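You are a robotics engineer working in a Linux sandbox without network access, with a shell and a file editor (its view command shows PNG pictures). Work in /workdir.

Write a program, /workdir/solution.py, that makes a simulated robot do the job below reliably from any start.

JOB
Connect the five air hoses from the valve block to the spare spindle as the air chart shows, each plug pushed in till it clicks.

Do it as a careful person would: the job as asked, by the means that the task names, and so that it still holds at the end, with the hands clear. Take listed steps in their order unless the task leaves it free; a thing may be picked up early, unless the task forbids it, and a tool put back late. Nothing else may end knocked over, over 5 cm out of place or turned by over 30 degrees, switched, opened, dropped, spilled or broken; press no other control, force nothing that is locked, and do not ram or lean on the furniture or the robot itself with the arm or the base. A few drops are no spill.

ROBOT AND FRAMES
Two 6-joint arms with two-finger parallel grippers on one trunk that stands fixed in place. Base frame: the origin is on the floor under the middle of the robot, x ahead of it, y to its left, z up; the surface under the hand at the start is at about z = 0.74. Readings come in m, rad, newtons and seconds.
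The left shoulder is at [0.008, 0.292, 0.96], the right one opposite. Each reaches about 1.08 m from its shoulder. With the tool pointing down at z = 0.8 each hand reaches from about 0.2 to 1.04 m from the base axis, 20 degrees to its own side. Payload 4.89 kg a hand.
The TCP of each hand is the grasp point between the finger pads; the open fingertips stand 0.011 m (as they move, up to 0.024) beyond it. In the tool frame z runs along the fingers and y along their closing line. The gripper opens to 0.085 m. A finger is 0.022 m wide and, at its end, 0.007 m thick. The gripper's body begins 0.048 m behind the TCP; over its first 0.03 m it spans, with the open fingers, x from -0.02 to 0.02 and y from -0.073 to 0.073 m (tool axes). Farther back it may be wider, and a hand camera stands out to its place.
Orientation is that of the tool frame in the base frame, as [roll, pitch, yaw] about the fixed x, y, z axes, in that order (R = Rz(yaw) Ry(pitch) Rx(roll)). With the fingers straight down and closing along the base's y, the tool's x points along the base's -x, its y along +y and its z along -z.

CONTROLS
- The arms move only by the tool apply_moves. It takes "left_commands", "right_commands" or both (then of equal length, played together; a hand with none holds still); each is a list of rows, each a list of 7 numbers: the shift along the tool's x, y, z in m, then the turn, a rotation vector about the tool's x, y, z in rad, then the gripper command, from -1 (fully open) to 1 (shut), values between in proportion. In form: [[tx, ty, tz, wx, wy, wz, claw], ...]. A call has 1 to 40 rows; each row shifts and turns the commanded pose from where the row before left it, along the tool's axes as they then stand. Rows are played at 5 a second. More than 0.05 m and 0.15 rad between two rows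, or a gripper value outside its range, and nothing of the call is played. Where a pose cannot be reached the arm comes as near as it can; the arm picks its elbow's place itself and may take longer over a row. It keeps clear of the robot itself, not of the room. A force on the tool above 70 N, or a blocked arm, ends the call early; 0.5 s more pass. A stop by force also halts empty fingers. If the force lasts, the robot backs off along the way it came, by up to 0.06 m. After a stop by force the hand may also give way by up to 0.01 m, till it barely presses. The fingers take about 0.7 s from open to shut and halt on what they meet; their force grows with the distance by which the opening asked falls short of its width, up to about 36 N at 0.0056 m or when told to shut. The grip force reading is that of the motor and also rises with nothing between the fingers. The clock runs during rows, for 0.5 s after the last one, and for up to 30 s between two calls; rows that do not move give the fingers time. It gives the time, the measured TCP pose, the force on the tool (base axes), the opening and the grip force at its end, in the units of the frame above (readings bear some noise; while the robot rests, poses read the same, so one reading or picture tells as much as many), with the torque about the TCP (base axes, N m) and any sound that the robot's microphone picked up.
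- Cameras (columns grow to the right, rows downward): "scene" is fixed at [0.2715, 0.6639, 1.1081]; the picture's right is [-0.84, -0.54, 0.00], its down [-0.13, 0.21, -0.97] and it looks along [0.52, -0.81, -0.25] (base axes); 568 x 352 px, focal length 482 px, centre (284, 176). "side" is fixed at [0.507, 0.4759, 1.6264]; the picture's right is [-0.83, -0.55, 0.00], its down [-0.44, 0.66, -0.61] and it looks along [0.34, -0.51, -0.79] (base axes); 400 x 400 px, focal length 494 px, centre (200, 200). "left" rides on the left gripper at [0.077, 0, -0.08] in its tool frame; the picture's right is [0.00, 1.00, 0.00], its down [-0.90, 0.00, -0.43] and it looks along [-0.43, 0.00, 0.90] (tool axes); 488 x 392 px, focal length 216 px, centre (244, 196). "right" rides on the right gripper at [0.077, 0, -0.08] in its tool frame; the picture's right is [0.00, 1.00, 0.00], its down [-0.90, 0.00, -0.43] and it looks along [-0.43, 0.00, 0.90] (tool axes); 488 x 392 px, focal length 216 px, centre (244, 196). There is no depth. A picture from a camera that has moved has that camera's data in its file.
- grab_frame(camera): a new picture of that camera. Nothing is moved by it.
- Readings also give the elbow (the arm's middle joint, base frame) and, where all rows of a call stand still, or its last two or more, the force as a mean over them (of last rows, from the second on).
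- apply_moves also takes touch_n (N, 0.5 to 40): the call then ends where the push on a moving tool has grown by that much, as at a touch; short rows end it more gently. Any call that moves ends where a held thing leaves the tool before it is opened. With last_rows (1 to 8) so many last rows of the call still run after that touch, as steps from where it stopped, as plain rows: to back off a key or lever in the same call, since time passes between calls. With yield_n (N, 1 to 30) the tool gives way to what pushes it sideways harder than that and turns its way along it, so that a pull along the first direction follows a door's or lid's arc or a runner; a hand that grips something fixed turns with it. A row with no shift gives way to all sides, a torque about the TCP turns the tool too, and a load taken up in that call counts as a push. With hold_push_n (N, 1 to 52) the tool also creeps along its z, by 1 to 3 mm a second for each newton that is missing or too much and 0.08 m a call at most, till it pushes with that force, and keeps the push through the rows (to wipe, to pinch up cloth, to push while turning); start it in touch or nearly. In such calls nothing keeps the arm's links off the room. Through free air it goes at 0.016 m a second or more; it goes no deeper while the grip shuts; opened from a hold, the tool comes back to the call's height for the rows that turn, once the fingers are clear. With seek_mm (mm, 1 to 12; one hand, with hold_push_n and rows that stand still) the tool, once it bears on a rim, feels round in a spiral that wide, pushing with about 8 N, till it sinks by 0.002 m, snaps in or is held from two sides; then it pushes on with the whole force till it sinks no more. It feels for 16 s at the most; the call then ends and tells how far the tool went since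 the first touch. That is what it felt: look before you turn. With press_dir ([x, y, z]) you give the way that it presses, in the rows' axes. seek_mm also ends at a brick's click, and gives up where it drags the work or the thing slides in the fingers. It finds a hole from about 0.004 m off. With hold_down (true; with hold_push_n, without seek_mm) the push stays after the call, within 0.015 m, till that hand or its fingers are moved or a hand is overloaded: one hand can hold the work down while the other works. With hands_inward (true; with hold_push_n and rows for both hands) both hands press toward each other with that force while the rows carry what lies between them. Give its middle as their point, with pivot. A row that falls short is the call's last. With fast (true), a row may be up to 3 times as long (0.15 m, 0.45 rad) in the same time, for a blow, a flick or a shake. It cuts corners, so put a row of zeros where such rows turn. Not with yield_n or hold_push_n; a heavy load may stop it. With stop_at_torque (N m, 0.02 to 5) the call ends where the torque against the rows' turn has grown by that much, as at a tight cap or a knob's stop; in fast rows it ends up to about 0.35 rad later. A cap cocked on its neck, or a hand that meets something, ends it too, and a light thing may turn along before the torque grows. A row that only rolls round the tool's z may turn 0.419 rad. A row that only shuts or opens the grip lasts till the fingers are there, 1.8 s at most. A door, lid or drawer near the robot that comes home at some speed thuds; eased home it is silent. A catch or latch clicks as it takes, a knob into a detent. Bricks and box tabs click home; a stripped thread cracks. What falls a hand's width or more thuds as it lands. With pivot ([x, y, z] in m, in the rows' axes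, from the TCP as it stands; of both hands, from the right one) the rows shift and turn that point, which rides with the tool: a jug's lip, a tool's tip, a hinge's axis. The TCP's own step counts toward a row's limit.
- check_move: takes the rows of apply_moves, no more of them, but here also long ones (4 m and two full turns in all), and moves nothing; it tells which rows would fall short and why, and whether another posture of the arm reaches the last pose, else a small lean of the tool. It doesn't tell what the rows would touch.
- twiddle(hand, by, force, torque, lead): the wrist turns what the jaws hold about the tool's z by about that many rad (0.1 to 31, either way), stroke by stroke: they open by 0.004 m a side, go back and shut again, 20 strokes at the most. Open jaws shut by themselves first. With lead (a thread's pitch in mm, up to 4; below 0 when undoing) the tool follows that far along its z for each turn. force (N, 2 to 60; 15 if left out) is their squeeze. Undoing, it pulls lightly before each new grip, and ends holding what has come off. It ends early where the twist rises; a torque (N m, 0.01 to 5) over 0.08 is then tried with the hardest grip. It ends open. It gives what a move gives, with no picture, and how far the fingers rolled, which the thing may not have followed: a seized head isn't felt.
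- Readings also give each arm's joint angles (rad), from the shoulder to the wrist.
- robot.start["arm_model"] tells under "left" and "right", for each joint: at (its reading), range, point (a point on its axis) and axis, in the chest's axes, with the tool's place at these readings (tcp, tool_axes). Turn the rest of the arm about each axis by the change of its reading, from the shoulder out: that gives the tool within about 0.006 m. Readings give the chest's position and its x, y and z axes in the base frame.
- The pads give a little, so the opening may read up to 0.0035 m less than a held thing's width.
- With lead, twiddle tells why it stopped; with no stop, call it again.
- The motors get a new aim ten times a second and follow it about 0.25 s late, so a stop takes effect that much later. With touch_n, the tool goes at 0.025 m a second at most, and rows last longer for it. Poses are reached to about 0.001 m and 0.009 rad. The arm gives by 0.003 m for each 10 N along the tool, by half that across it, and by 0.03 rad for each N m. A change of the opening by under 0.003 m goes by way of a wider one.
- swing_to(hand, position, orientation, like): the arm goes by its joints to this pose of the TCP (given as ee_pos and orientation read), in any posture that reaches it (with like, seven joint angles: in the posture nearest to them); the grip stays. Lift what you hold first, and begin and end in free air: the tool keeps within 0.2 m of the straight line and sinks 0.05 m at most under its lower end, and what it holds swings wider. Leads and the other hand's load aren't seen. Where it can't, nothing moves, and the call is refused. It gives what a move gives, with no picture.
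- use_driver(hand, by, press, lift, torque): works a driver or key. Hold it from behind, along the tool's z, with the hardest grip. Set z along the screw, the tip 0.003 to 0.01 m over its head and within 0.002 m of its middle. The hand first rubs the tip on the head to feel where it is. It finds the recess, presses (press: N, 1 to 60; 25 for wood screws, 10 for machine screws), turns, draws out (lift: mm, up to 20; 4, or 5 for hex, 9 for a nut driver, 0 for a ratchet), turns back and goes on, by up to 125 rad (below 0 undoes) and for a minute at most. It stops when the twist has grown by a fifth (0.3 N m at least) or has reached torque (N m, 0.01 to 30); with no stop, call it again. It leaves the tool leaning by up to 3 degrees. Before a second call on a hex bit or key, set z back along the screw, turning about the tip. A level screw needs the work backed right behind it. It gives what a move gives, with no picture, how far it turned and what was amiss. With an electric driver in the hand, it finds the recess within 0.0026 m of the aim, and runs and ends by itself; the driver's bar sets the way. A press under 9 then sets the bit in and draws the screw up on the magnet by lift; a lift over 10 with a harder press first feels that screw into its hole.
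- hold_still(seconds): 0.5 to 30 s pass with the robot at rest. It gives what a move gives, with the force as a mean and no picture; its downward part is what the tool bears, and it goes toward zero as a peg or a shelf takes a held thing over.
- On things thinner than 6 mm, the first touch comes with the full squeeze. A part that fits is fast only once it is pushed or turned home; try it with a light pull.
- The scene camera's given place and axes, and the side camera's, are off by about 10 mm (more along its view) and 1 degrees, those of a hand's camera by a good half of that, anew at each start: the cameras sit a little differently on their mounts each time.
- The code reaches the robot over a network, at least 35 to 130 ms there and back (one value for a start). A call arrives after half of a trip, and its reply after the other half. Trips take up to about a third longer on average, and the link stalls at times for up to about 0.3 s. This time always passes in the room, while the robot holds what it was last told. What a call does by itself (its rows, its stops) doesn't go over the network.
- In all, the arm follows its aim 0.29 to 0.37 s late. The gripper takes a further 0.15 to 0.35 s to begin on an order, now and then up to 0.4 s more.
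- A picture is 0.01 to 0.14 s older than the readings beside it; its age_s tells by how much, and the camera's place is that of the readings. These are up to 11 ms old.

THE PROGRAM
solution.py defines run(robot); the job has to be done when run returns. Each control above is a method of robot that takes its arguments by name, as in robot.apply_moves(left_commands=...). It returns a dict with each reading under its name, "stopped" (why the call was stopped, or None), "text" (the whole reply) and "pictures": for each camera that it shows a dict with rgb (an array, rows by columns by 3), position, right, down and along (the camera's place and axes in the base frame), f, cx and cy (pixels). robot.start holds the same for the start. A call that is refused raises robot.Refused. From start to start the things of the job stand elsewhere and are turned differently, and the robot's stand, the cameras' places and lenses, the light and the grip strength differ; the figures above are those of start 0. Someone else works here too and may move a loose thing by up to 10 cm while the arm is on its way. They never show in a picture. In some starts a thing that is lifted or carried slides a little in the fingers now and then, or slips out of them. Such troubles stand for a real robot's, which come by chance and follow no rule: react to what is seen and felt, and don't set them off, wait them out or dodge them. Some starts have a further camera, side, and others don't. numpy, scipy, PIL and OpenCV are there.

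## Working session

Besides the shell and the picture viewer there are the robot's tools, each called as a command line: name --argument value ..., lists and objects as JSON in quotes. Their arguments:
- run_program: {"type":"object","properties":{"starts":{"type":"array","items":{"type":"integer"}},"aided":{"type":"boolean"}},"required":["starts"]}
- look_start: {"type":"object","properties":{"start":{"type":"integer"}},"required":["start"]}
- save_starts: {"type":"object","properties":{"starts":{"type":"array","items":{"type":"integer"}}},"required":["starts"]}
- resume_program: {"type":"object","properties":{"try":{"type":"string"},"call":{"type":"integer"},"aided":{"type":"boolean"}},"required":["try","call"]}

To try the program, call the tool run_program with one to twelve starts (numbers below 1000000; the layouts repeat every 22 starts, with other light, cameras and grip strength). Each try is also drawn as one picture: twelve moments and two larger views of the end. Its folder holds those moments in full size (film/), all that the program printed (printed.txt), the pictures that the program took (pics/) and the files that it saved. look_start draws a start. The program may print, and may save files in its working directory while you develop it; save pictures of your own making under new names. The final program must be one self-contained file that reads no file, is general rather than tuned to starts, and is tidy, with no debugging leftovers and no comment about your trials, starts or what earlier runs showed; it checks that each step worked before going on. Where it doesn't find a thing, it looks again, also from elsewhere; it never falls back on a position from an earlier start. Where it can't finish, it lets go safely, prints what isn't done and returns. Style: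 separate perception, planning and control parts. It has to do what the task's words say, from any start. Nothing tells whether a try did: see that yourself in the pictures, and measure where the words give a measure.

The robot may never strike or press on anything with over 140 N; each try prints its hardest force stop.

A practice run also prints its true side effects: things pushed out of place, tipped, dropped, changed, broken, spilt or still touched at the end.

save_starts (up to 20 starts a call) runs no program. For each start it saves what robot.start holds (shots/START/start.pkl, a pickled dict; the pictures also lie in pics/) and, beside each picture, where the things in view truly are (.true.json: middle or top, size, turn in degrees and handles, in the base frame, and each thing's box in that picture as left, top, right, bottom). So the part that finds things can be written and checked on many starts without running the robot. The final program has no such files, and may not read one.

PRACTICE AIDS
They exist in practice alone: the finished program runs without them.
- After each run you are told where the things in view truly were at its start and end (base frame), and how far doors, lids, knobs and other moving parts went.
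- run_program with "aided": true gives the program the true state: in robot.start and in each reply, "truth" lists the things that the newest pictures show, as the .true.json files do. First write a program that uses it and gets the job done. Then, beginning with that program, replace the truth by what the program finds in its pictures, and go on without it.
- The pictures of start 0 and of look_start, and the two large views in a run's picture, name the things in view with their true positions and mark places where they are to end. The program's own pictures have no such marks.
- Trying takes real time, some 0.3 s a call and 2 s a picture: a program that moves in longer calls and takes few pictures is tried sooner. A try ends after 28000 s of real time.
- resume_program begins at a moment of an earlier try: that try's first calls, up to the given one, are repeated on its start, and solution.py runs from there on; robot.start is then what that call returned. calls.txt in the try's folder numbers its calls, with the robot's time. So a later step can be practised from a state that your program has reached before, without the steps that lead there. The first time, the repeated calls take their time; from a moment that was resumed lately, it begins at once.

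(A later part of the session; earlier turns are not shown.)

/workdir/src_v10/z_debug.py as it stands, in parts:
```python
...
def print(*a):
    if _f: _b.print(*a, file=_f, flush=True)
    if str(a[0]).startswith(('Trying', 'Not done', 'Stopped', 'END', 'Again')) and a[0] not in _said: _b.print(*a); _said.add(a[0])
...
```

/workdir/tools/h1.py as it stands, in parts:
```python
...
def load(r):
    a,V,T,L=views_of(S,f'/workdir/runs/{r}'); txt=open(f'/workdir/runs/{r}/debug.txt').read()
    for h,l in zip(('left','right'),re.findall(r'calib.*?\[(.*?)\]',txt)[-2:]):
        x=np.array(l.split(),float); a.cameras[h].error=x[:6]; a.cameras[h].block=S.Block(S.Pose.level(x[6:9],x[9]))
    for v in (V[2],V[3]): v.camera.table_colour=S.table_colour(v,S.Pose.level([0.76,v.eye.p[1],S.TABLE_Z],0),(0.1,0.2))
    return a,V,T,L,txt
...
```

run_program --starts '[440000,440001,440002,440003,440004,440005,440006,440007,440008,440009,440010]'

```text
start 440000: the program ran to its end; ended at 540 s after 246 calls; force stops 0; side effects: none; picture: runs/028_start440000/film.png
truly, at the start (base frame, m): green air hose middle [0.698, -0.087, 0.744]; green hose plug middle [0.765, 0.237, 0.748], turned 166.0 degrees; green hose plug middle [0.693, -0.417, 0.748], turned 8.0 degrees; blue air hose middle [0.66, -0.234, 0.744]; blue hose plug middle [0.68, 0.087, 0.748], turned -2.0 degrees; blue hose plug middle [0.637, -0.555, 0.748], turned 179.0 degrees; orange air hose middle [0.807, -0.29, 0.744]; orange hose plug middle [0.783, 0.04, 0.748], turned 174.0 degrees; orange hose plug middle [0.865, -0.617, 0.748], turned 10.0 degrees; red air hose middle [0.712, -0.098, 0.745]; red hose plug middle [0.705, 0.22, 0.748], turned 173.0 degrees; red hose plug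 middle [0.755, -0.415, 0.748], turned 5.0 degrees; yellow air hose middle [0.85, -0.065, 0.744]; yellow hose plug middle [0.89, 0.266, 0.748], turned -6.0 degrees; yellow hose plug middle [0.801, -0.394, 0.748], turned 179.0 degrees
truly, at the end (base frame, m): green air hose middle [0.709, -0.182, 0.761]; green hose plug middle [0.864, -0.069, 0.782], turned -90.0 degrees; green hose plug middle [0.864, -0.355, 0.782], turned -90.0 degrees; blue air hose middle [0.726, -0.105, 0.769]; blue hose plug middle [0.864, 0.093, 0.782], turned 92.0 degrees; blue hose plug middle [0.864, -0.301, 0.782], turned 89.0 degrees; orange air hose middle [0.704, -0.28, 0.757]; orange hose plug middle [0.864, -0.123, 0.782], turned -86.0 degrees; orange hose plug middle [0.864, -0.409, 0.782], turned -91.0 degrees; red air hose middle [0.709, -0.108, 0.761]; red hose plug middle [0.864, 0.039, 0.782], turned 89.0 degrees; red hose plug middle [0.864, -0.247, 0.782], turned 88.0 degrees; yellow air hose middle [0.733, -0.237, 0.759]; yellow hose plug middle [0.864, -0.015, 0.782], turned -85.0 degrees; yellow hose plug middle [0.864, -0.463, 0.782], turned -91.0 degrees

start 440001: the program ran to its end; ended at 512 s after 233 calls; force stops 0; side effects: none; picture: runs/028_start440001/film.png
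truly, at the start (base frame, m): green air hose middle [0.658, -0.201, 0.744]; green hose plug middle [0.624, 0.131, 0.748], turned 7.0 degrees; green hose plug middle [0.691, -0.533, 0.748], turned -175.0 degrees; blue air hose middle [0.804, -0.049, 0.744]; blue hose plug middle [0.759, 0.269, 0.748], turned -171.0 degrees; blue hose plug middle [0.85, -0.368, 0.748], turned 7.0 degrees; orange air hose middle [0.695, -0.027, 0.744]; orange hose plug middle [0.65, 0.304, 0.748], turned 9.0 degrees; orange hose plug middle [0.739, -0.357, 0.748], turned -173.0 degrees; red air hose middle [0.781, -0.13, 0.745]; red hose plug middle [0.845, 0.181, 0.748], turned 157.0 degrees; red hose plug middle [0.774, -0.45, 0.748], turned 4.0 degrees; yellow air hose middle [0.849, -0.021, 0.745]; yellow hose plug middle [0.869, 0.31, 0.748], turned 173.0 degrees; yellow hose plug middle [0.785, -0.344, 0.748], turned -26.0 degrees
truly, at the end (base frame, m): green air hose middle [0.702, -0.159, 0.762]; green hose plug middle [0.864, -0.019, 0.782], turned -87.0 degrees; green hose plug middle [0.864, -0.305, 0.782], turned -88.0 degrees; blue air hose middle [0.728, -0.055, 0.757]; blue hose plug middle [0.864, 0.143, 0.782], turned 24.0 degrees; blue hose plug middle [0.864, -0.251, 0.782], turned -87.0 degrees; orange air hose middle [0.702, -0.227, 0.759]; orange hose plug middle [0.864, -0.073, 0.782], turned -88.0 degrees; orange hose plug middle [0.864, -0.359, 0.782], turned -90.0 degrees; red air hose middle [0.714, -0.068, 0.759]; red hose plug middle [0.864, 0.089, 0.782], turned -89.0 degrees; red hose plug middle [0.864, -0.197, 0.782], turned -89.0 degrees; yellow air hose middle [0.734, -0.186, 0.759]; yellow hose plug middle [0.864, 0.035, 0.782], turned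 87.0 degrees; yellow hose plug middle [0.864, -0.413, 0.782], turned -98.0 degrees

start 440002: the program ran to its end; ended at 561 s after 260 calls; force stops 0; side effects: none; picture: runs/028_start440002/film.png
truly, at the start (base frame, m): green air hose middle [0.635, -0.057, 0.744]; green hose plug middle [0.625, 0.277, 0.748], turned 3.0 degrees; green hose plug middle [0.643, -0.39, 0.748], turned -179.0 degrees; blue air hose middle [0.704, 0.03, 0.744]; blue hose plug middle [0.709, 0.352, 0.748], turned 178.0 degrees; blue hose plug middle [0.701, -0.291, 0.748], turned 0.0 degrees; orange air hose middle [0.736, -0.084, 0.744]; orange hose plug middle [0.735, 0.249, 0.748], turned 1.0 degrees; orange hose plug middle [0.735, -0.418, 0.748], turned 179.0 degrees; red air hose middle [0.821, 0.016, 0.744]; red hose plug middle [0.797, 0.334, 0.748], turned 178.0 degrees; red hose plug middle [0.855, -0.302, 0.748], turned -1.0 degrees; yellow air hose middle [0.842, -0.094, 0.746]; yellow hose plug middle [0.855, 0.237, 0.748], turned -172.0 degrees; yellow hose plug middle [0.827, -0.425, 0.748], turned 5.0 degrees
truly, at the end (base frame, m): green air hose middle [0.702, -0.109, 0.761]; green hose plug middle [0.864, 0.031, 0.782], turned -70.0 degrees; green hose plug middle [0.864, -0.255, 0.782], turned -93.0 degrees; blue air hose middle [0.726, -0.004, 0.763]; blue hose plug middle [0.864, 0.193, 0.782], turned -87.0 degrees; blue hose plug middle [0.864, -0.201, 0.782], turned -92.0 degrees; orange air hose middle [0.703, -0.182, 0.759]; orange hose plug middle [0.864, -0.023, 0.782], turned -89.0 degrees; orange hose plug middle [0.864, -0.309, 0.782], turned -90.0 degrees; red air hose middle [0.712, -0.001, 0.756]; red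 hose plug middle [0.864, 0.139, 0.782], turned 87.0 degrees; red hose plug middle [0.864, -0.147, 0.782], turned 125.0 degrees; yellow air hose middle [0.734, -0.138, 0.759]; yellow hose plug middle [0.864, 0.085, 0.782], turned 87.0 degrees; yellow hose plug middle [0.864, -0.363, 0.782], turned -100.0 degrees

start 440003: the program ran to its end; ended at 622 s after 293 calls; force stops 0; side effects: none; picture: runs/028_start440003/film.png
truly, at the start (base frame, m): green air hose middle [0.627, 0.015, 0.744]; green hose plug middle [0.623, 0.349, 0.748], turned 2.0 degrees; green hose plug middle [0.629, -0.318, 0.748], turned 180.0 degrees; blue air hose middle [0.685, -0.157, 0.744]; blue hose plug middle [0.699, 0.165, 0.748], turned 149.0 degrees; blue hose plug middle [0.672, -0.478, 0.748], turned 6.0 degrees; orange air hose middle [0.824, -0.184, 0.745]; orange hose plug middle [0.856, 0.146, 0.748], turned 3.0 degrees; orange hose plug middle [0.766, -0.511, 0.748], turned 174.0 degrees; red air hose middle [0.754, -0.023, 0.744]; red hose plug middle [0.732, 0.297, 0.748], turned 5.0 degrees; red hose plug middle [0.751, -0.343, 0.748], turned 171.0 degrees; yellow air hose middle [0.806, -0.095, 0.744]; yellow hose plug middle [0.811, 0.237, 0.748], turned 1.0 degrees; yellow hose plug middle [0.805, -0.428, 0.748], turned 174.0 degrees
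truly, at the end (base frame, m): green air hose middle [0.717, -0.082, 0.765]; green hose plug middle [0.864, 0.031, 0.782], turned 45.0 degrees; green hose plug middle [0.864, -0.255, 0.782], turned 92.0 degrees; blue air hose middle [0.725, -0.015, 0.765]; blue hose plug middle [0.864, 0.192, 0.782], turned -60.0 degrees; blue hose plug middle [0.864, -0.201, 0.782], turned -91.0 degrees; orange air hose middle [0.704, -0.162, 0.759]; orange hose plug middle [0.864, -0.023, 0.782], turned -90.0 degrees; orange hose plug middle [0.864, -0.309, 0.782], turned -91.0 degrees; red air hose middle [0.71, -0.004, 0.757]; red hose plug middle [0.864, 0.139, 0.782], turned -84.0 degrees; red hose plug middle [0.864, -0.147, 0.782], turned -91.0 degrees; yellow air hose middle [0.734, -0.137, 0.757]; yellow hose plug middle [0.864, 0.085, 0.782], turned -67.0 degrees; yellow hose plug middle [0.864, -0.363, 0.782], turned -99.0 degrees
Trying again: the red plug has slid in the fingers.

start 440004: the program ran to its end; ended at 582 s after 261 calls; force stops 0; side effects: none; picture: runs/028_start440004/film.png
truly, at the start (base frame, m): green air hose middle [0.672, -0.134, 0.744]; green hose plug middle [0.633, 0.196, 0.748], turned 7.0 degrees; green hose plug middle [0.721, -0.463, 0.748], turned -175.0 degrees; blue air hose middle [0.673, 0.07, 0.745]; blue hose plug middle [0.654, 0.39, 0.748], turned -178.0 degrees; blue hose plug middle [0.656, -0.247, 0.748], turned -31.0 degrees; orange air hose middle [0.712, -0.019, 0.744]; orange hose plug middle [0.704, 0.315, 0.748], turned 2.0 degrees; orange hose plug middle [0.719, -0.352, 0.748], turned -180.0 degrees; red air hose middle [0.788, 0.072, 0.744]; red hose plug middle [0.828, 0.39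, 0.748], turned 174.0 degrees; red hose plug middle [0.692, -0.229, 0.754], turned -13.0 degrees; yellow air hose middle [0.814, -0.06, 0.744]; yellow hose plug middle [0.864, 0.27, 0.748], turned -8.0 degrees; yellow hose plug middle [0.76, -0.389, 0.748], turned 169.0 degrees
truly, at the end (base frame, m): green air hose middle [0.702, -0.061, 0.761]; green hose plug middle [0.864, 0.081, 0.782], turned -85.0 degrees; green hose plug middle [0.864, -0.205, 0.782], turned -94.0 degrees; blue air hose middle [0.726, 0.046, 0.764]; blue hose plug middle [0.864, 0.243, 0.782], turned 88.0 degrees; blue hose plug middle [0.864, -0.151, 0.782], turned -88.0 degrees; orange air hose middle [0.704, -0.138, 0.759]; orange hose plug middle [0.864, 0.027, 0.782], turned -87.0 degrees; orange hose plug middle [0.864, -0.259, 0.782], turned -92.0 degrees; red air hose middle [0.712, 0.041, 0.756]; red hose plug middle [0.864, 0.189, 0.782], turned 86.0 degrees; red hose plug middle [0.864, -0.097, 0.782], turned -90.0 degrees; yellow air hose middle [0.733, -0.088, 0.76]; yellow hose plug middle [0.864, 0.135, 0.782], turned -88.0 degrees; yellow hose plug middle [0.864, -0.313, 0.782], turned -92.0 degrees

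start 440005: the program ran to its end; ended at 648 s after 304 calls; force stops 0; side effects: none; picture: runs/028_start440005/film.png
truly, at the start (base frame, m): green air hose middle [0.662, -0.16, 0.744]; green hose plug middle [0.642, 0.173, 0.748], turned 4.0 degrees; green hose plug middle [0.68, -0.493, 0.748], turned -178.0 degrees; blue air hose middle [0.681, -0.055, 0.744]; blue hose plug middle [0.675, 0.266, 0.748], turned -180.0 degrees; blue hose plug middle [0.689, -0.377, 0.748], turned 2.0 degrees; orange air hose middle [0.741, -0.054, 0.745]; orange hose plug middle [0.779, 0.276, 0.748], turned -15.0 degrees; orange hose plug middle [0.724, -0.387, 0.748], turned 177.0 degrees; red air hose middle [0.766, -0.133, 0.744]; red hose plug middle [0.791, 0.186, 0.748], turned 171.0 degrees; red hose plug middle [0.764, -0.454, 0.748], turned -1.0 degrees; yellow air hose middle [0.779, 0.032, 0.745]; yellow hose plug middle [0.729, 0.362, 0.748], turned -174.0 degrees; yellow hose plug middle [0.818, -0.298, 0.748], turned 4.0 degrees
truly, at the end (base frame, m): green air hose middle [0.702, -0.11, 0.761]; green hose plug middle [0.864, 0.031, 0.782], turned -88.0 degrees; green hose plug middle [0.864, -0.255, 0.782], turned -87.0 degrees; blue air hose middle [0.726, -0.006, 0.764]; blue hose plug middle [0.864, 0.193, 0.782], turned -87.0 degrees; blue hose plug middle [0.864, -0.201, 0.782], turned -87.0 degrees; orange air hose middle [0.707, -0.188, 0.76]; orange hose plug middle [0.864, -0.023, 0.782], turned -90.0 degrees; orange hose plug middle [0.864, -0.309, 0.782], turned -90.0 degrees; red air hose middle [0.713, -0.012, 0.756]; red hose plug middle [0.864, 0.139, 0.782], turned 50.0 degrees; red hose plug middle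 [0.864, -0.147, 0.782], turned -92.0 degrees; yellow air hose middle [0.735, -0.138, 0.757]; yellow hose plug middle [0.864, 0.085, 0.782], turned 87.0 degrees; yellow hose plug middle [0.864, -0.363, 0.782], turned -86.0 degrees
Trying again: the hose is caught.

start 440006: the program ran to its end; ended at 590 s after 279 calls; force stops 0; side effects: none; picture: runs/028_start440006/film.png
truly, at the start (base frame, m): green air hose middle [0.637, -0.005, 0.744]; green hose plug middle [0.653, 0.328, 0.748], turned -2.0 degrees; green hose plug middle [0.619, -0.338, 0.748], turned 176.0 degrees; blue air hose middle [0.672, -0.043, 0.744]; blue hose plug middle [0.686, 0.278, 0.748], turned 0.0 degrees; blue hose plug middle [0.654, -0.364, 0.748], turned 176.0 degrees; orange air hose middle [0.709, 0.022, 0.744]; orange hose plug middle [0.701, 0.355, 0.748], turned -176.0 degrees; orange hose plug middle [0.717, -0.311, 0.748], turned 2.0 degrees; red air hose middle [0.763, -0.028, 0.746]; red hose plug middle [0.79, 0.292, 0.748], turned 175.0 degrees; red hose plug middle [0.784, -0.346, 0.748], turned 11.0 degrees; yellow air hose middle [0.771, 0.076, 0.744]; yellow hose plug middle [0.751, 0.402, 0.748], turned -11.0 degrees; yellow hose plug middle [0.792, -0.25, 0.748], turned 170.0 degrees
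truly, at the end (base frame, m): green air hose middle [0.703, -0.025, 0.76]; green hose plug middle [0.864, 0.131, 0.782], turned -83.0 degrees; green hose plug middle [0.864, -0.155, 0.782], turned -95.0 degrees; blue air hose middle [0.726, 0.092, 0.765]; blue hose plug middle [0.864, 0.293, 0.782], turned -76.0 degrees; blue hose plug middle [0.864, -0.101, 0.782], turned -91.0 degrees; orange air hose middle [0.703, -0.067, 0.759]; orange hose plug middle [0.864, 0.077, 0.782], turned 85.0 degrees; orange hose plug middle [0.864, -0.209, 0.782], turned 35.0 degrees; red air hose middle [0.722, 0.055, 0.759]; red hose plug middle [0.864, 0.239, 0.782], turned 88.0 degrees; red hose plug middle [0.864, -0.047, 0.782], turned 97.0 degrees; yellow air hose middle [0.737, -0.022, 0.759]; yellow hose plug middle [0.864, 0.185, 0.782], turned -88.0 degrees; yellow hose plug middle [0.864, -0.263, 0.782], turned -91.0 degrees
Trying again: a pose was not reached.
Trying again: the green hose does not lie as it seemed to.

start 440007: the program ran to its end; ended at 683 s after 321 calls; force stops 0; side effects: none; picture: runs/028_start440007/film.png
truly, at the start (base frame, m): green air hose middle [0.638, -0.107, 0.744]; green hose plug middle [0.628, 0.226, 0.748], turned 7.0 degrees; green hose plug middle [0.632, -0.441, 0.748], turned 178.0 degrees; blue air hose middle [0.673, -0.09, 0.744]; blue hose plug middle [0.699, 0.229, 0.748], turned 173.0 degrees; blue hose plug middle [0.676, -0.411, 0.748], turned 0.0 degrees; orange air hose middle [0.855, -0.008, 0.744]; orange hose plug middle [0.851, 0.325, 0.748], turned 1.0 degrees; orange hose plug middle [0.856, -0.342, 0.748], turned 180.0 degrees; red air hose middle [0.709, -0.002, 0.746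]; red hose plug middle [0.646, 0.312, 0.748], turned -173.0 degrees; red hose plug middle [0.768, -0.317, 0.748], turned 7.0 degrees; yellow air hose middle [0.763, -0.089, 0.744]; yellow hose plug middle [0.768, 0.244, 0.748], turned 0.0 degrees; yellow hose plug middle [0.756, -0.423, 0.748], turned 178.0 degrees
truly, at the end (base frame, m): green air hose middle [0.711, -0.071, 0.765]; green hose plug middle [0.864, 0.031, 0.782], turned -88.0 degrees; green hose plug middle [0.864, -0.255, 0.782], turned 86.0 degrees; blue air hose middle [0.729, -0.017, 0.766]; blue hose plug middle [0.864, 0.193, 0.782], turned 89.0 degrees; blue hose plug middle [0.864, -0.201, 0.782], turned 81.0 degrees; orange air hose middle [0.702, -0.177, 0.759]; orange hose plug middle [0.864, -0.023, 0.782], turned -89.0 degrees; orange hose plug middle [0.864, -0.309, 0.782], turned -91.0 degrees; red air hose middle [0.711, -0.004, 0.758]; red hose plug middle [0.864, 0.139, 0.782], turned 89.0 degrees; red hose plug middle [0.864, -0.147, 0.782], turned 90.0 degrees; yellow air hose middle [0.733, -0.138, 0.757]; yellow hose plug middle [0.864, 0.085, 0.782], turned -85.0 degrees; yellow hose plug middle [0.864, -0.363, 0.782], turned -91.0 degrees

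start 440008: the program ran to its end; ended at 569 s after 260 calls; force stops 0; side effects: none; picture: runs/028_start440008/film.png
truly, at the start (base frame, m): green air hose middle [0.638, -0.069, 0.744]; green hose plug middle [0.643, 0.264, 0.748], turned 0.0 degrees; green hose plug middle [0.631, -0.403, 0.748], turned 178.0 degrees; blue air hose middle [0.68, -0.035, 0.744]; blue hose plug middle [0.689, 0.287, 0.748], turned 150.0 degrees; blue hose plug middle [0.67, -0.356, 0.748], turned 7.0 degrees; orange air hose middle [0.86, -0.202, 0.744]; orange hose plug middle [0.841, 0.131, 0.748], turned 0.0 degrees; orange hose plug middle [0.877, -0.534, 0.748], turned -178.0 degrees; red air hose middle [0.804, -0.101, 0.744]; red hose plug middle [0.756, 0.217, 0.748], turned 10.0 degrees; red hose plug middle [0.844, -0.419, 0.748], turned -177.0 degrees; yellow air hose middle [0.851, 0.014, 0.746]; yellow hose plug middle [0.891, 0.345, 0.748], turned -3.0 degrees; yellow hose plug middle [0.801, -0.316, 0.748], turned 172.0 degrees
truly, at the end (base frame, m): green air hose middle [0.717, -0.095, 0.766]; green hose plug middle [0.864, 0.031, 0.782], turned -87.0 degrees; green hose plug middle [0.864, -0.255, 0.782], turned -90.0 degrees; blue air hose middle [0.725, -0.009, 0.763]; blue hose plug middle [0.864, 0.193, 0.782], turned -84.0 degrees; blue hose plug middle [0.864, -0.201, 0.782], turned -91.0 degrees; orange air hose middle [0.718, -0.202, 0.759]; orange hose plug middle [0.864, -0.023, 0.782], turned -89.0 degrees; orange hose plug middle [0.864, -0.309, 0.782], turned -90.0 degrees; red air hose middle [0.719, -0.033, 0.757]; red hose plug middle [0.864, 0.139, 0.782], turned 25.0 degrees; red hose plug middle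 [0.864, -0.147, 0.782], turned -88.0 degrees; yellow air hose middle [0.736, -0.124, 0.761]; yellow hose plug middle [0.864, 0.085, 0.782], turned 88.0 degrees; yellow hose plug middle [0.864, -0.363, 0.782], turned -96.0 degrees

start 440009: the program ran to its end; ended at 580 s after 277 calls; force stops 0; side effects: none; picture: runs/028_start440009/film.png
truly, at the start (base frame, m): green air hose middle [0.64, -0.13, 0.744]; green hose plug middle [0.645, 0.204, 0.748], turned 0.0 degrees; green hose plug middle [0.633, -0.463, 0.748], turned 178.0 degrees; blue air hose middle [0.707, 0.012, 0.745]; blue hose plug middle [0.73, 0.331, 0.748], turned 5.0 degrees; blue hose plug middle [0.675, -0.307, 0.748], turned 179.0 degrees; orange air hose middle [0.704, -0.042, 0.744]; orange hose plug middle [0.689, 0.289, 0.748], turned -4.0 degrees; orange hose plug middle [0.722, -0.372, 0.748], turned 175.0 degrees; red air hose middle [0.763, -0.046, 0.744]; red hose plug middle [0.769, 0.276, 0.748], turned 178.0 degrees; red hose plug middle [0.759, -0.367, 0.748], turned 0.0 degrees; yellow air hose middle [0.841, 0.001, 0.744]; yellow hose plug middle [0.819, 0.334, 0.748], turned 5.0 degrees; yellow hose plug middle [0.862, -0.332, 0.748], turned -177.0 degrees
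truly, at the end (base frame, m): green air hose middle [0.705, -0.136, 0.762]; green hose plug middle [0.864, 0.031, 0.782], turned -89.0 degrees; green hose plug middle [0.864, -0.255, 0.782], turned -89.0 degrees; blue air hose middle [0.725, -0.006, 0.765]; blue hose plug middle [0.864, 0.193, 0.782], turned -87.0 degrees; blue hose plug middle [0.864, -0.201, 0.782], turned -90.0 degrees; orange air hose middle [0.705, -0.143, 0.766]; orange hose plug middle [0.864, -0.023, 0.782], turned -89.0 degrees; orange hose plug middle [0.864, -0.309, 0.782], turned -89.0 degrees; red air hose middle [0.711, -0.015, 0.757]; red hose plug middle [0.864, 0.139, 0.782], turned 54.0 degrees; red hose plug middle [0.864, -0.147, 0.782], turned -91.0 degrees; yellow air hose middle [0.733, -0.137, 0.759]; yellow hose plug middle [0.864, 0.085, 0.782], turned -91.0 degrees; yellow hose plug middle [0.864, -0.363, 0.782], turned -89.0 degrees

start 440010: the program ran to its end; ended at 495 s after 233 calls; force stops 0; side effects: none; picture: runs/028_start440010/film.png
truly, at the start (base frame, m): green air hose middle [0.653, -0.046, 0.744]; green hose plug middle [0.654, 0.288, 0.748], turned 1.0 degrees; green hose plug middle [0.651, -0.379, 0.748], turned 179.0 degrees; blue air hose middle [0.689, -0.093, 0.744]; blue hose plug middle [0.689, 0.229, 0.748], turned 152.0 degrees; blue hose plug middle [0.69, -0.414, 0.748], turned 9.0 degrees; orange air hose middle [0.733, -0.105, 0.744]; orange hose plug middle [0.73, 0.229, 0.748], turned 1.0 degrees; orange hose plug middle [0.734, -0.438, 0.748], turned 180.0 degrees; red air hose middle [0.852, 0.041, 0.744]; red hose plug middle [0.868, 0.362, 0.748], turned 176.0 degrees; red hose plug middle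 [0.838, -0.28, 0.748], turned -2.0 degrees; yellow air hose middle [0.813, -0.105, 0.744]; yellow hose plug middle [0.837, 0.227, 0.748], turned -3.0 degrees; yellow hose plug middle [0.787, -0.438, 0.748], turned 175.0 degrees
truly, at the end (base frame, m): green air hose middle [0.702, -0.108, 0.761]; green hose plug middle [0.864, 0.031, 0.782], turned -87.0 degrees; green hose plug middle [0.864, -0.255, 0.782], turned -91.0 degrees; blue air hose middle [0.726, -0.005, 0.763]; blue hose plug middle [0.864, 0.193, 0.782], turned -86.0 degrees; blue hose plug middle [0.864, -0.201, 0.782], turned -90.0 degrees; orange air hose middle [0.704, -0.184, 0.759]; orange hose plug middle [0.864, -0.023, 0.782], turned -89.0 degrees; orange hose plug middle [0.864, -0.309, 0.782], turned -90.0 degrees; red air hose middle [0.712, 0.011, 0.756]; red hose plug middle [0.864, 0.139, 0.782], turned -56.0 degrees; red hose plug middle [0.864, -0.147, 0.782], turned -99.0 degrees; yellow air hose middle [0.735, -0.142, 0.759]; yellow hose plug middle [0.864, 0.085, 0.782], turned -67.0 degrees; yellow hose plug middle [0.864, -0.363, 0.782], turned -94.0 degrees
```

```bash
cd /workdir && cat runs/028_start440006/printed.txt; ls runs/028_start440006/pics | tr '\n' ' ' | cut -c1-1500; echo; awk '{printf "%s:%s%s ", $1,$2,($4=="grab_frame"?"G":"")}' runs/028_start440006/calls.txt | fold -w 220; cat tools/sheet.py; grep -l "not reached" runs/*/printed.txt
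```

```text
Trying again: a pose was not reached.
Trying again: the green hose does not lie as it seemed to.
000_left.json 000_left.png 000_right.json 000_right.png 000_scene.json 000_scene.png 000_side.json 000_side.png 002_left.json 002_left.png 003_right.json 003_right.png 006_left.json 006_left.png 007_right.json 007_right.png 009_left.json 009_left.png 010_right.json 010_right.png 013_left.json 013_left.png 014_right.json 014_right.png 016_left.json 016_left.png 017_right.json 017_right.png 020_left.json 020_left.png 021_right.json 021_right.png 025_right.json 025_right.png 027_right.json 027_right.png 030_right.json 030_right.png 033_right.json 033_right.png 047_left.json 047_left.png 050_left.json 050_left.png 052_left.json 052_left.png 062_left.json 062_left.png 069_right.json 069_right.png 072_left.json 072_left.png 074_left.json 074_left.png 077_left.json 077_left.png 086_left.json 086_left.png 093_right.json 093_right.png 095_left.json 095_left.png 098_left.json 098_left.png 100_left.json 100_left.png 109_left.json 109_left.png 116_right.json 116_right.png 118_left.json 118_left.png 120_left.json 120_left.png 122_left.json 122_left.png 131_left.json 131_left.png 137_right.json 137_right.png 140_left.json 140_left.png 142_left.json 142_left.png 150_left.json 150_left.png 157_right.json 157_right.png 161_right.json 161_right.png 163_right.json 163_right.png 165_right.json 165_right.png 173_right.json 173_right.png 181_right.json 181_right.png 183_right.json 183_right.png 185_right.json 185_right.png 188_right.json 188_right.png 196_right.json 196_right.png 203_right.json 20

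1:2.1 2:2.2G 3:2.2G 4:10.1 5:10.1G 6:10.2G 7:12.6 8:12.6G 9:12.7G 10:15.2 11:15.3G 12:15.4G 13:17.6 14:17.7G 15:17.8G 16:20.3 17:20.4G 18:20.4G 19:24.9 20:27.2 21:27.3G 22:30.9 23:31.0G 24:34.0 25:34.0G 26:40.3 27:40.4G 
28:42.8 29:46.0 30:46.9 31:48.4 32:55.1 33:57.4 34:58.7 35:61.6 36:64.7 37:66.4 38:66.4G 39:68.2 40:68.3G 41:72.9 42:73.0G 43:75.0 44:78.3 45:79.2 46:80.5 47:84.8 48:99.9 49:100.0G 50:101.1 51:103.2 52:106.0 53:107.3 54:
109.8 55:109.9G 56:112.2 57:112.2G 58:114.0 59:114.1G 60:118.5 61:118.6G 62:120.7 63:124.0 64:124.9 65:126.2 66:130.5 67:142.2 68:142.3G 69:143.4 70:145.2 71:149.8 72:151.5 73:154.1 74:154.1G 75:156.2 76:156.3G 77:158.2 
78:158.3G 79:162.6 80:162.7G 81:164.7 82:168.0 83:168.9 84:170.2 85:174.4 86:186.7 87:186.7G 88:187.9 89:189.7 90:194.3 91:195.8 92:198.3 93:198.4G 94:200.3 95:200.4G 96:202.3 97:202.4G 98:206.6 99:206.7G 100:208.7 101:2
12.2 102:213.1 103:214.6 104:218.8 105:224.4 106:224.4G 107:225.6 108:227.8 109:230.6 110:232.1 111:234.7 112:234.8G 113:236.6 114:236.7G 115:241.2 116:241.3G 117:244.0 118:247.4 119:248.3 120:249.8 121:254.1 122:262.6 1
23:262.7G 124:263.8 125:265.6 126:270.8 127:272.1 128:274.6 129:274.7G 130:277.0 131:278.7 132:278.7G 133:280.5 134:280.6G 135:284.9 136:285.0G 137:287.1 138:290.5 139:291.4 140:292.6 141:296.9 142:310.7 143:310.8G 144:3
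11.9 145:314.1 146:316.7 147:318.0 148:320.5 149:323.0 150:323.0G 151:324.9 152:324.9G 153:326.8 154:326.9G 155:331.2 156:331.3G 157:333.3 158:336.4 159:337.3 160:338.6 161:342.9 162:355.1 163:355.2G 164:356.4 165:358.2 
166:365.2 167:366.5 168:368.2 169:370.9 170:371.0G 171:372.9 172:372.9G 173:374.8 174:374.8G 175:379.0 176:379.1G 177:381.1 178:384.1 179:385.0 180:386.4 181:387.9 182:389.8 183:392.5 184:395.4 185:395.4G 186:397.4 187:3
97.4G 188:401.9 189:401.9G 190:405.2 191:405.3G 192:407.2 193:407.3G 194:411.4 195:411.4G 196:413.4 197:416.8 198:417.7 199:419.2 200:424.6 201:426.8 202:428.5 203:431.2 204:434.3 205:434.4G 206:436.3 207:436.3G 208:440.
2 209:440.2G 210:442.3 211:445.8 212:446.6 213:448.1 214:452.4 215:464.4 216:464.4G 217:465.6 218:467.5 219:470.4 220:471.7 221:474.2 222:476.3 223:476.4G 224:479.1 225:479.2G 226:482.1 227:482.2G 228:486.1 229:486.2G 23
0:488.2 231:491.4 232:492.4 233:493.6 234:497.9 235:508.0 236:508.1G 237:509.2 238:511.4 239:514.1 240:515.0 241:516.7 242:519.2 243:522.1 244:522.2G 245:524.1 246:524.2G 247:527.9 248:528.0G 249:531.0 250:534.3 251:535.
2 252:536.5 253:539.7 254:542.0 255:543.3 256:546.2 257:548.7 258:548.8G 259:552.2 260:552.2G 261:554.3 262:557.6 263:558.5 264:560.0 265:564.3 266:569.2 267:569.2G 268:570.4 269:572.3 270:575.0 271:575.9 272:577.6 273:5
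80.1 274:582.3 275:582.4G 276:584.6 277:587.1 278:587.1G 279:589.5 import sys, glob
from PIL import Image, ImageDraw
run, cols, scale = sys.argv[1], int(sys.argv[2]), float(sys.argv[3])
ims = []
for k in sys.argv[4:]:
    f = glob.glob(f'/workdir/runs/{run}/pics/{int(k):03d}_*.png')[0]
    im = Image.open(f).convert('RGB').rotate(180); im = im.resize((int(im.width*scale), int(im.height*scale)), Image.LANCZOS)
    ImageDraw.Draw(im).text((4, 4), f.split('/')[-1], fill=(255, 0, 255)); ims.append(im)
w, h = ims[0].size
S = Image.new('RGB', (w*cols, h*((len(ims)+cols-1)//cols)))
for i, im in enumerate(ims): S.paste(im, (w*(i % cols), h*(i//cols)))
S.save('/workdir/v/a.png')
runs/011_start19/printed.txt
runs/011_start5/printed.txt
runs/021_start121/printed.txt
runs/028_start440006/printed.txt
```

View /workdir/runs/028_start440006/film.png

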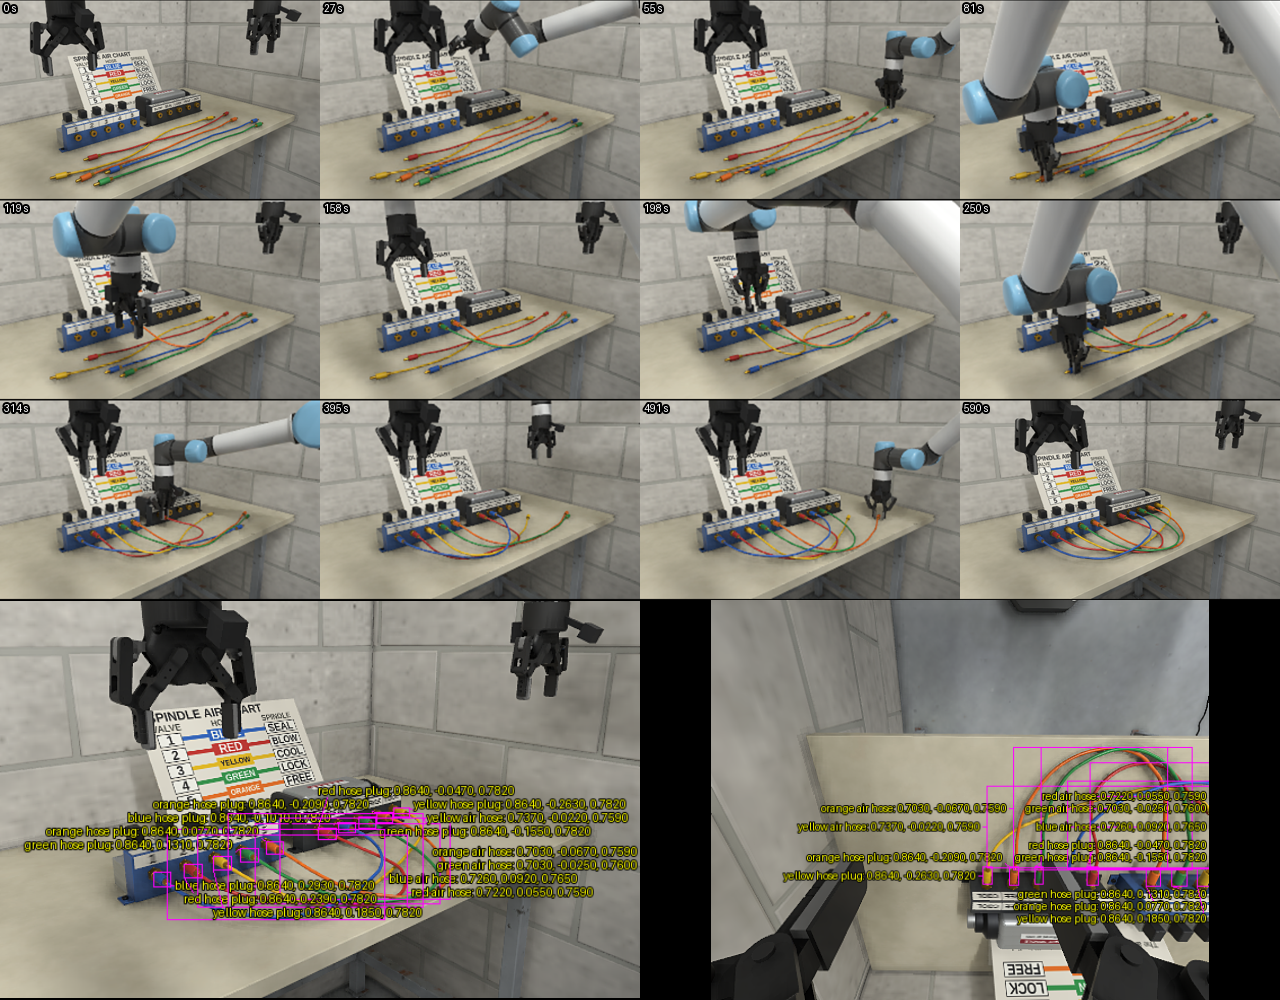

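```bash
cd /workdir && grep -n -B4 "not reached" runs/021_start121/debug.txt | cut -c1-250; python3 - <<'E'
import pickle,glob,os
for d in sorted(glob.glob('runs/02[13-7]_*')):
    if not os.path.exists(d+'/log.pkl'): continue
    c=pickle.load(open(d+'/log.pkl','rb'))['calls']
    for k,(n,kw,r) in enumerate(c,1):
        L=[l for l in r.get('text','').splitlines() if 'short' in l or 'reach' in l or 'limit' in l]
        if L and n=='apply_moves':
            h='left' if 'left_commands' in kw else 'right'
            print(d,k,h,{a:b for a,b in kw.items() if 'commands' not in a},len(kw[h+'_commands']),c[k-2][2].get(h+'_ee_pos'),r[h+'_ee_pos'],r[h+'_orientation'],[l[:200] for l in L])
E
```

```text
58-     #39 t=64.8 l n=1 [0.86, 0.0269, 0.8066] w 0.0157 F [-8.4, 1.0, 1.5]  
59-Trying again: the orange plug did not click in.
60-     #40 t=66.9 l n=1 [0.86, 0.0268, 0.8065] w 0.0258 F [-0.7, -0.8, -0.3]  
61-     #41 t=68.0 l n=8 [0.8621, 0.0279, 0.8197] w 0.0258 F [-0.2, -0.2, 0.3]  ['left hand out of reach, approached as far as the arm can: row 2 (row 2: joint 3 at its end (1 is at the shoulder); short by 0.01 m and 0.0 rad)']
62:Trying again: a pose was not reached.
runs/021_start121 38 left {'pivot': [-0.027464610231897498, 0.0, 0.022541698612104068], 'hold_push_n': 25, 'press_dir': [-1.0, 0.0, 0.0]} 18 [0.8587, 0.0272, 0.8069] [0.8601, 0.0267, 0.8068] [3.137, -0.124, -3.14] ['left hand out of reach, approached as far as the arm can: row 3 (row 3: joint 3 at its end (1 is at the shoulder); short by 0.0 m and 0.0 rad)']
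runs/021_start121 41 left {} 8 [0.86, 0.0268, 0.8065] [0.8621, 0.0279, 0.8197] [-3.141, -0.117, -3.14] ['left hand out of reach, approached as far as the arm can: row 2 (row 2: joint 3 at its end (1 is at the shoulder); short by 0.01 m and 0.0 rad)']
runs/024_start348 416 left {'pivot': [-0.027, 0.0, 0.0172], 'hold_push_n': 25, 'press_dir': [-1.0, 0.0, 0.0]} 18 [0.8576, -0.0167, 0.803] [0.8583, -0.0169, 0.8036] [-2.873, -0.168, 3.079] ['left hand out of reach, approached as far as the arm can: row 3 (row 3: joint 3 at its end (1 is at the shoulder); short by 0.0 m and 0.017 rad)']
runs/025_start524 327 right {'touch_n': 4} 12 [0.8436, -0.4122, 0.8207] [0.8559, -0.409, 0.7737] [2.883, 0.152, 2.183] ['stopped in row 12 (right hand): the force on the tool passed its limit at 70 N (the readings are from after the stop); the commanded pose is now the measured one']
```

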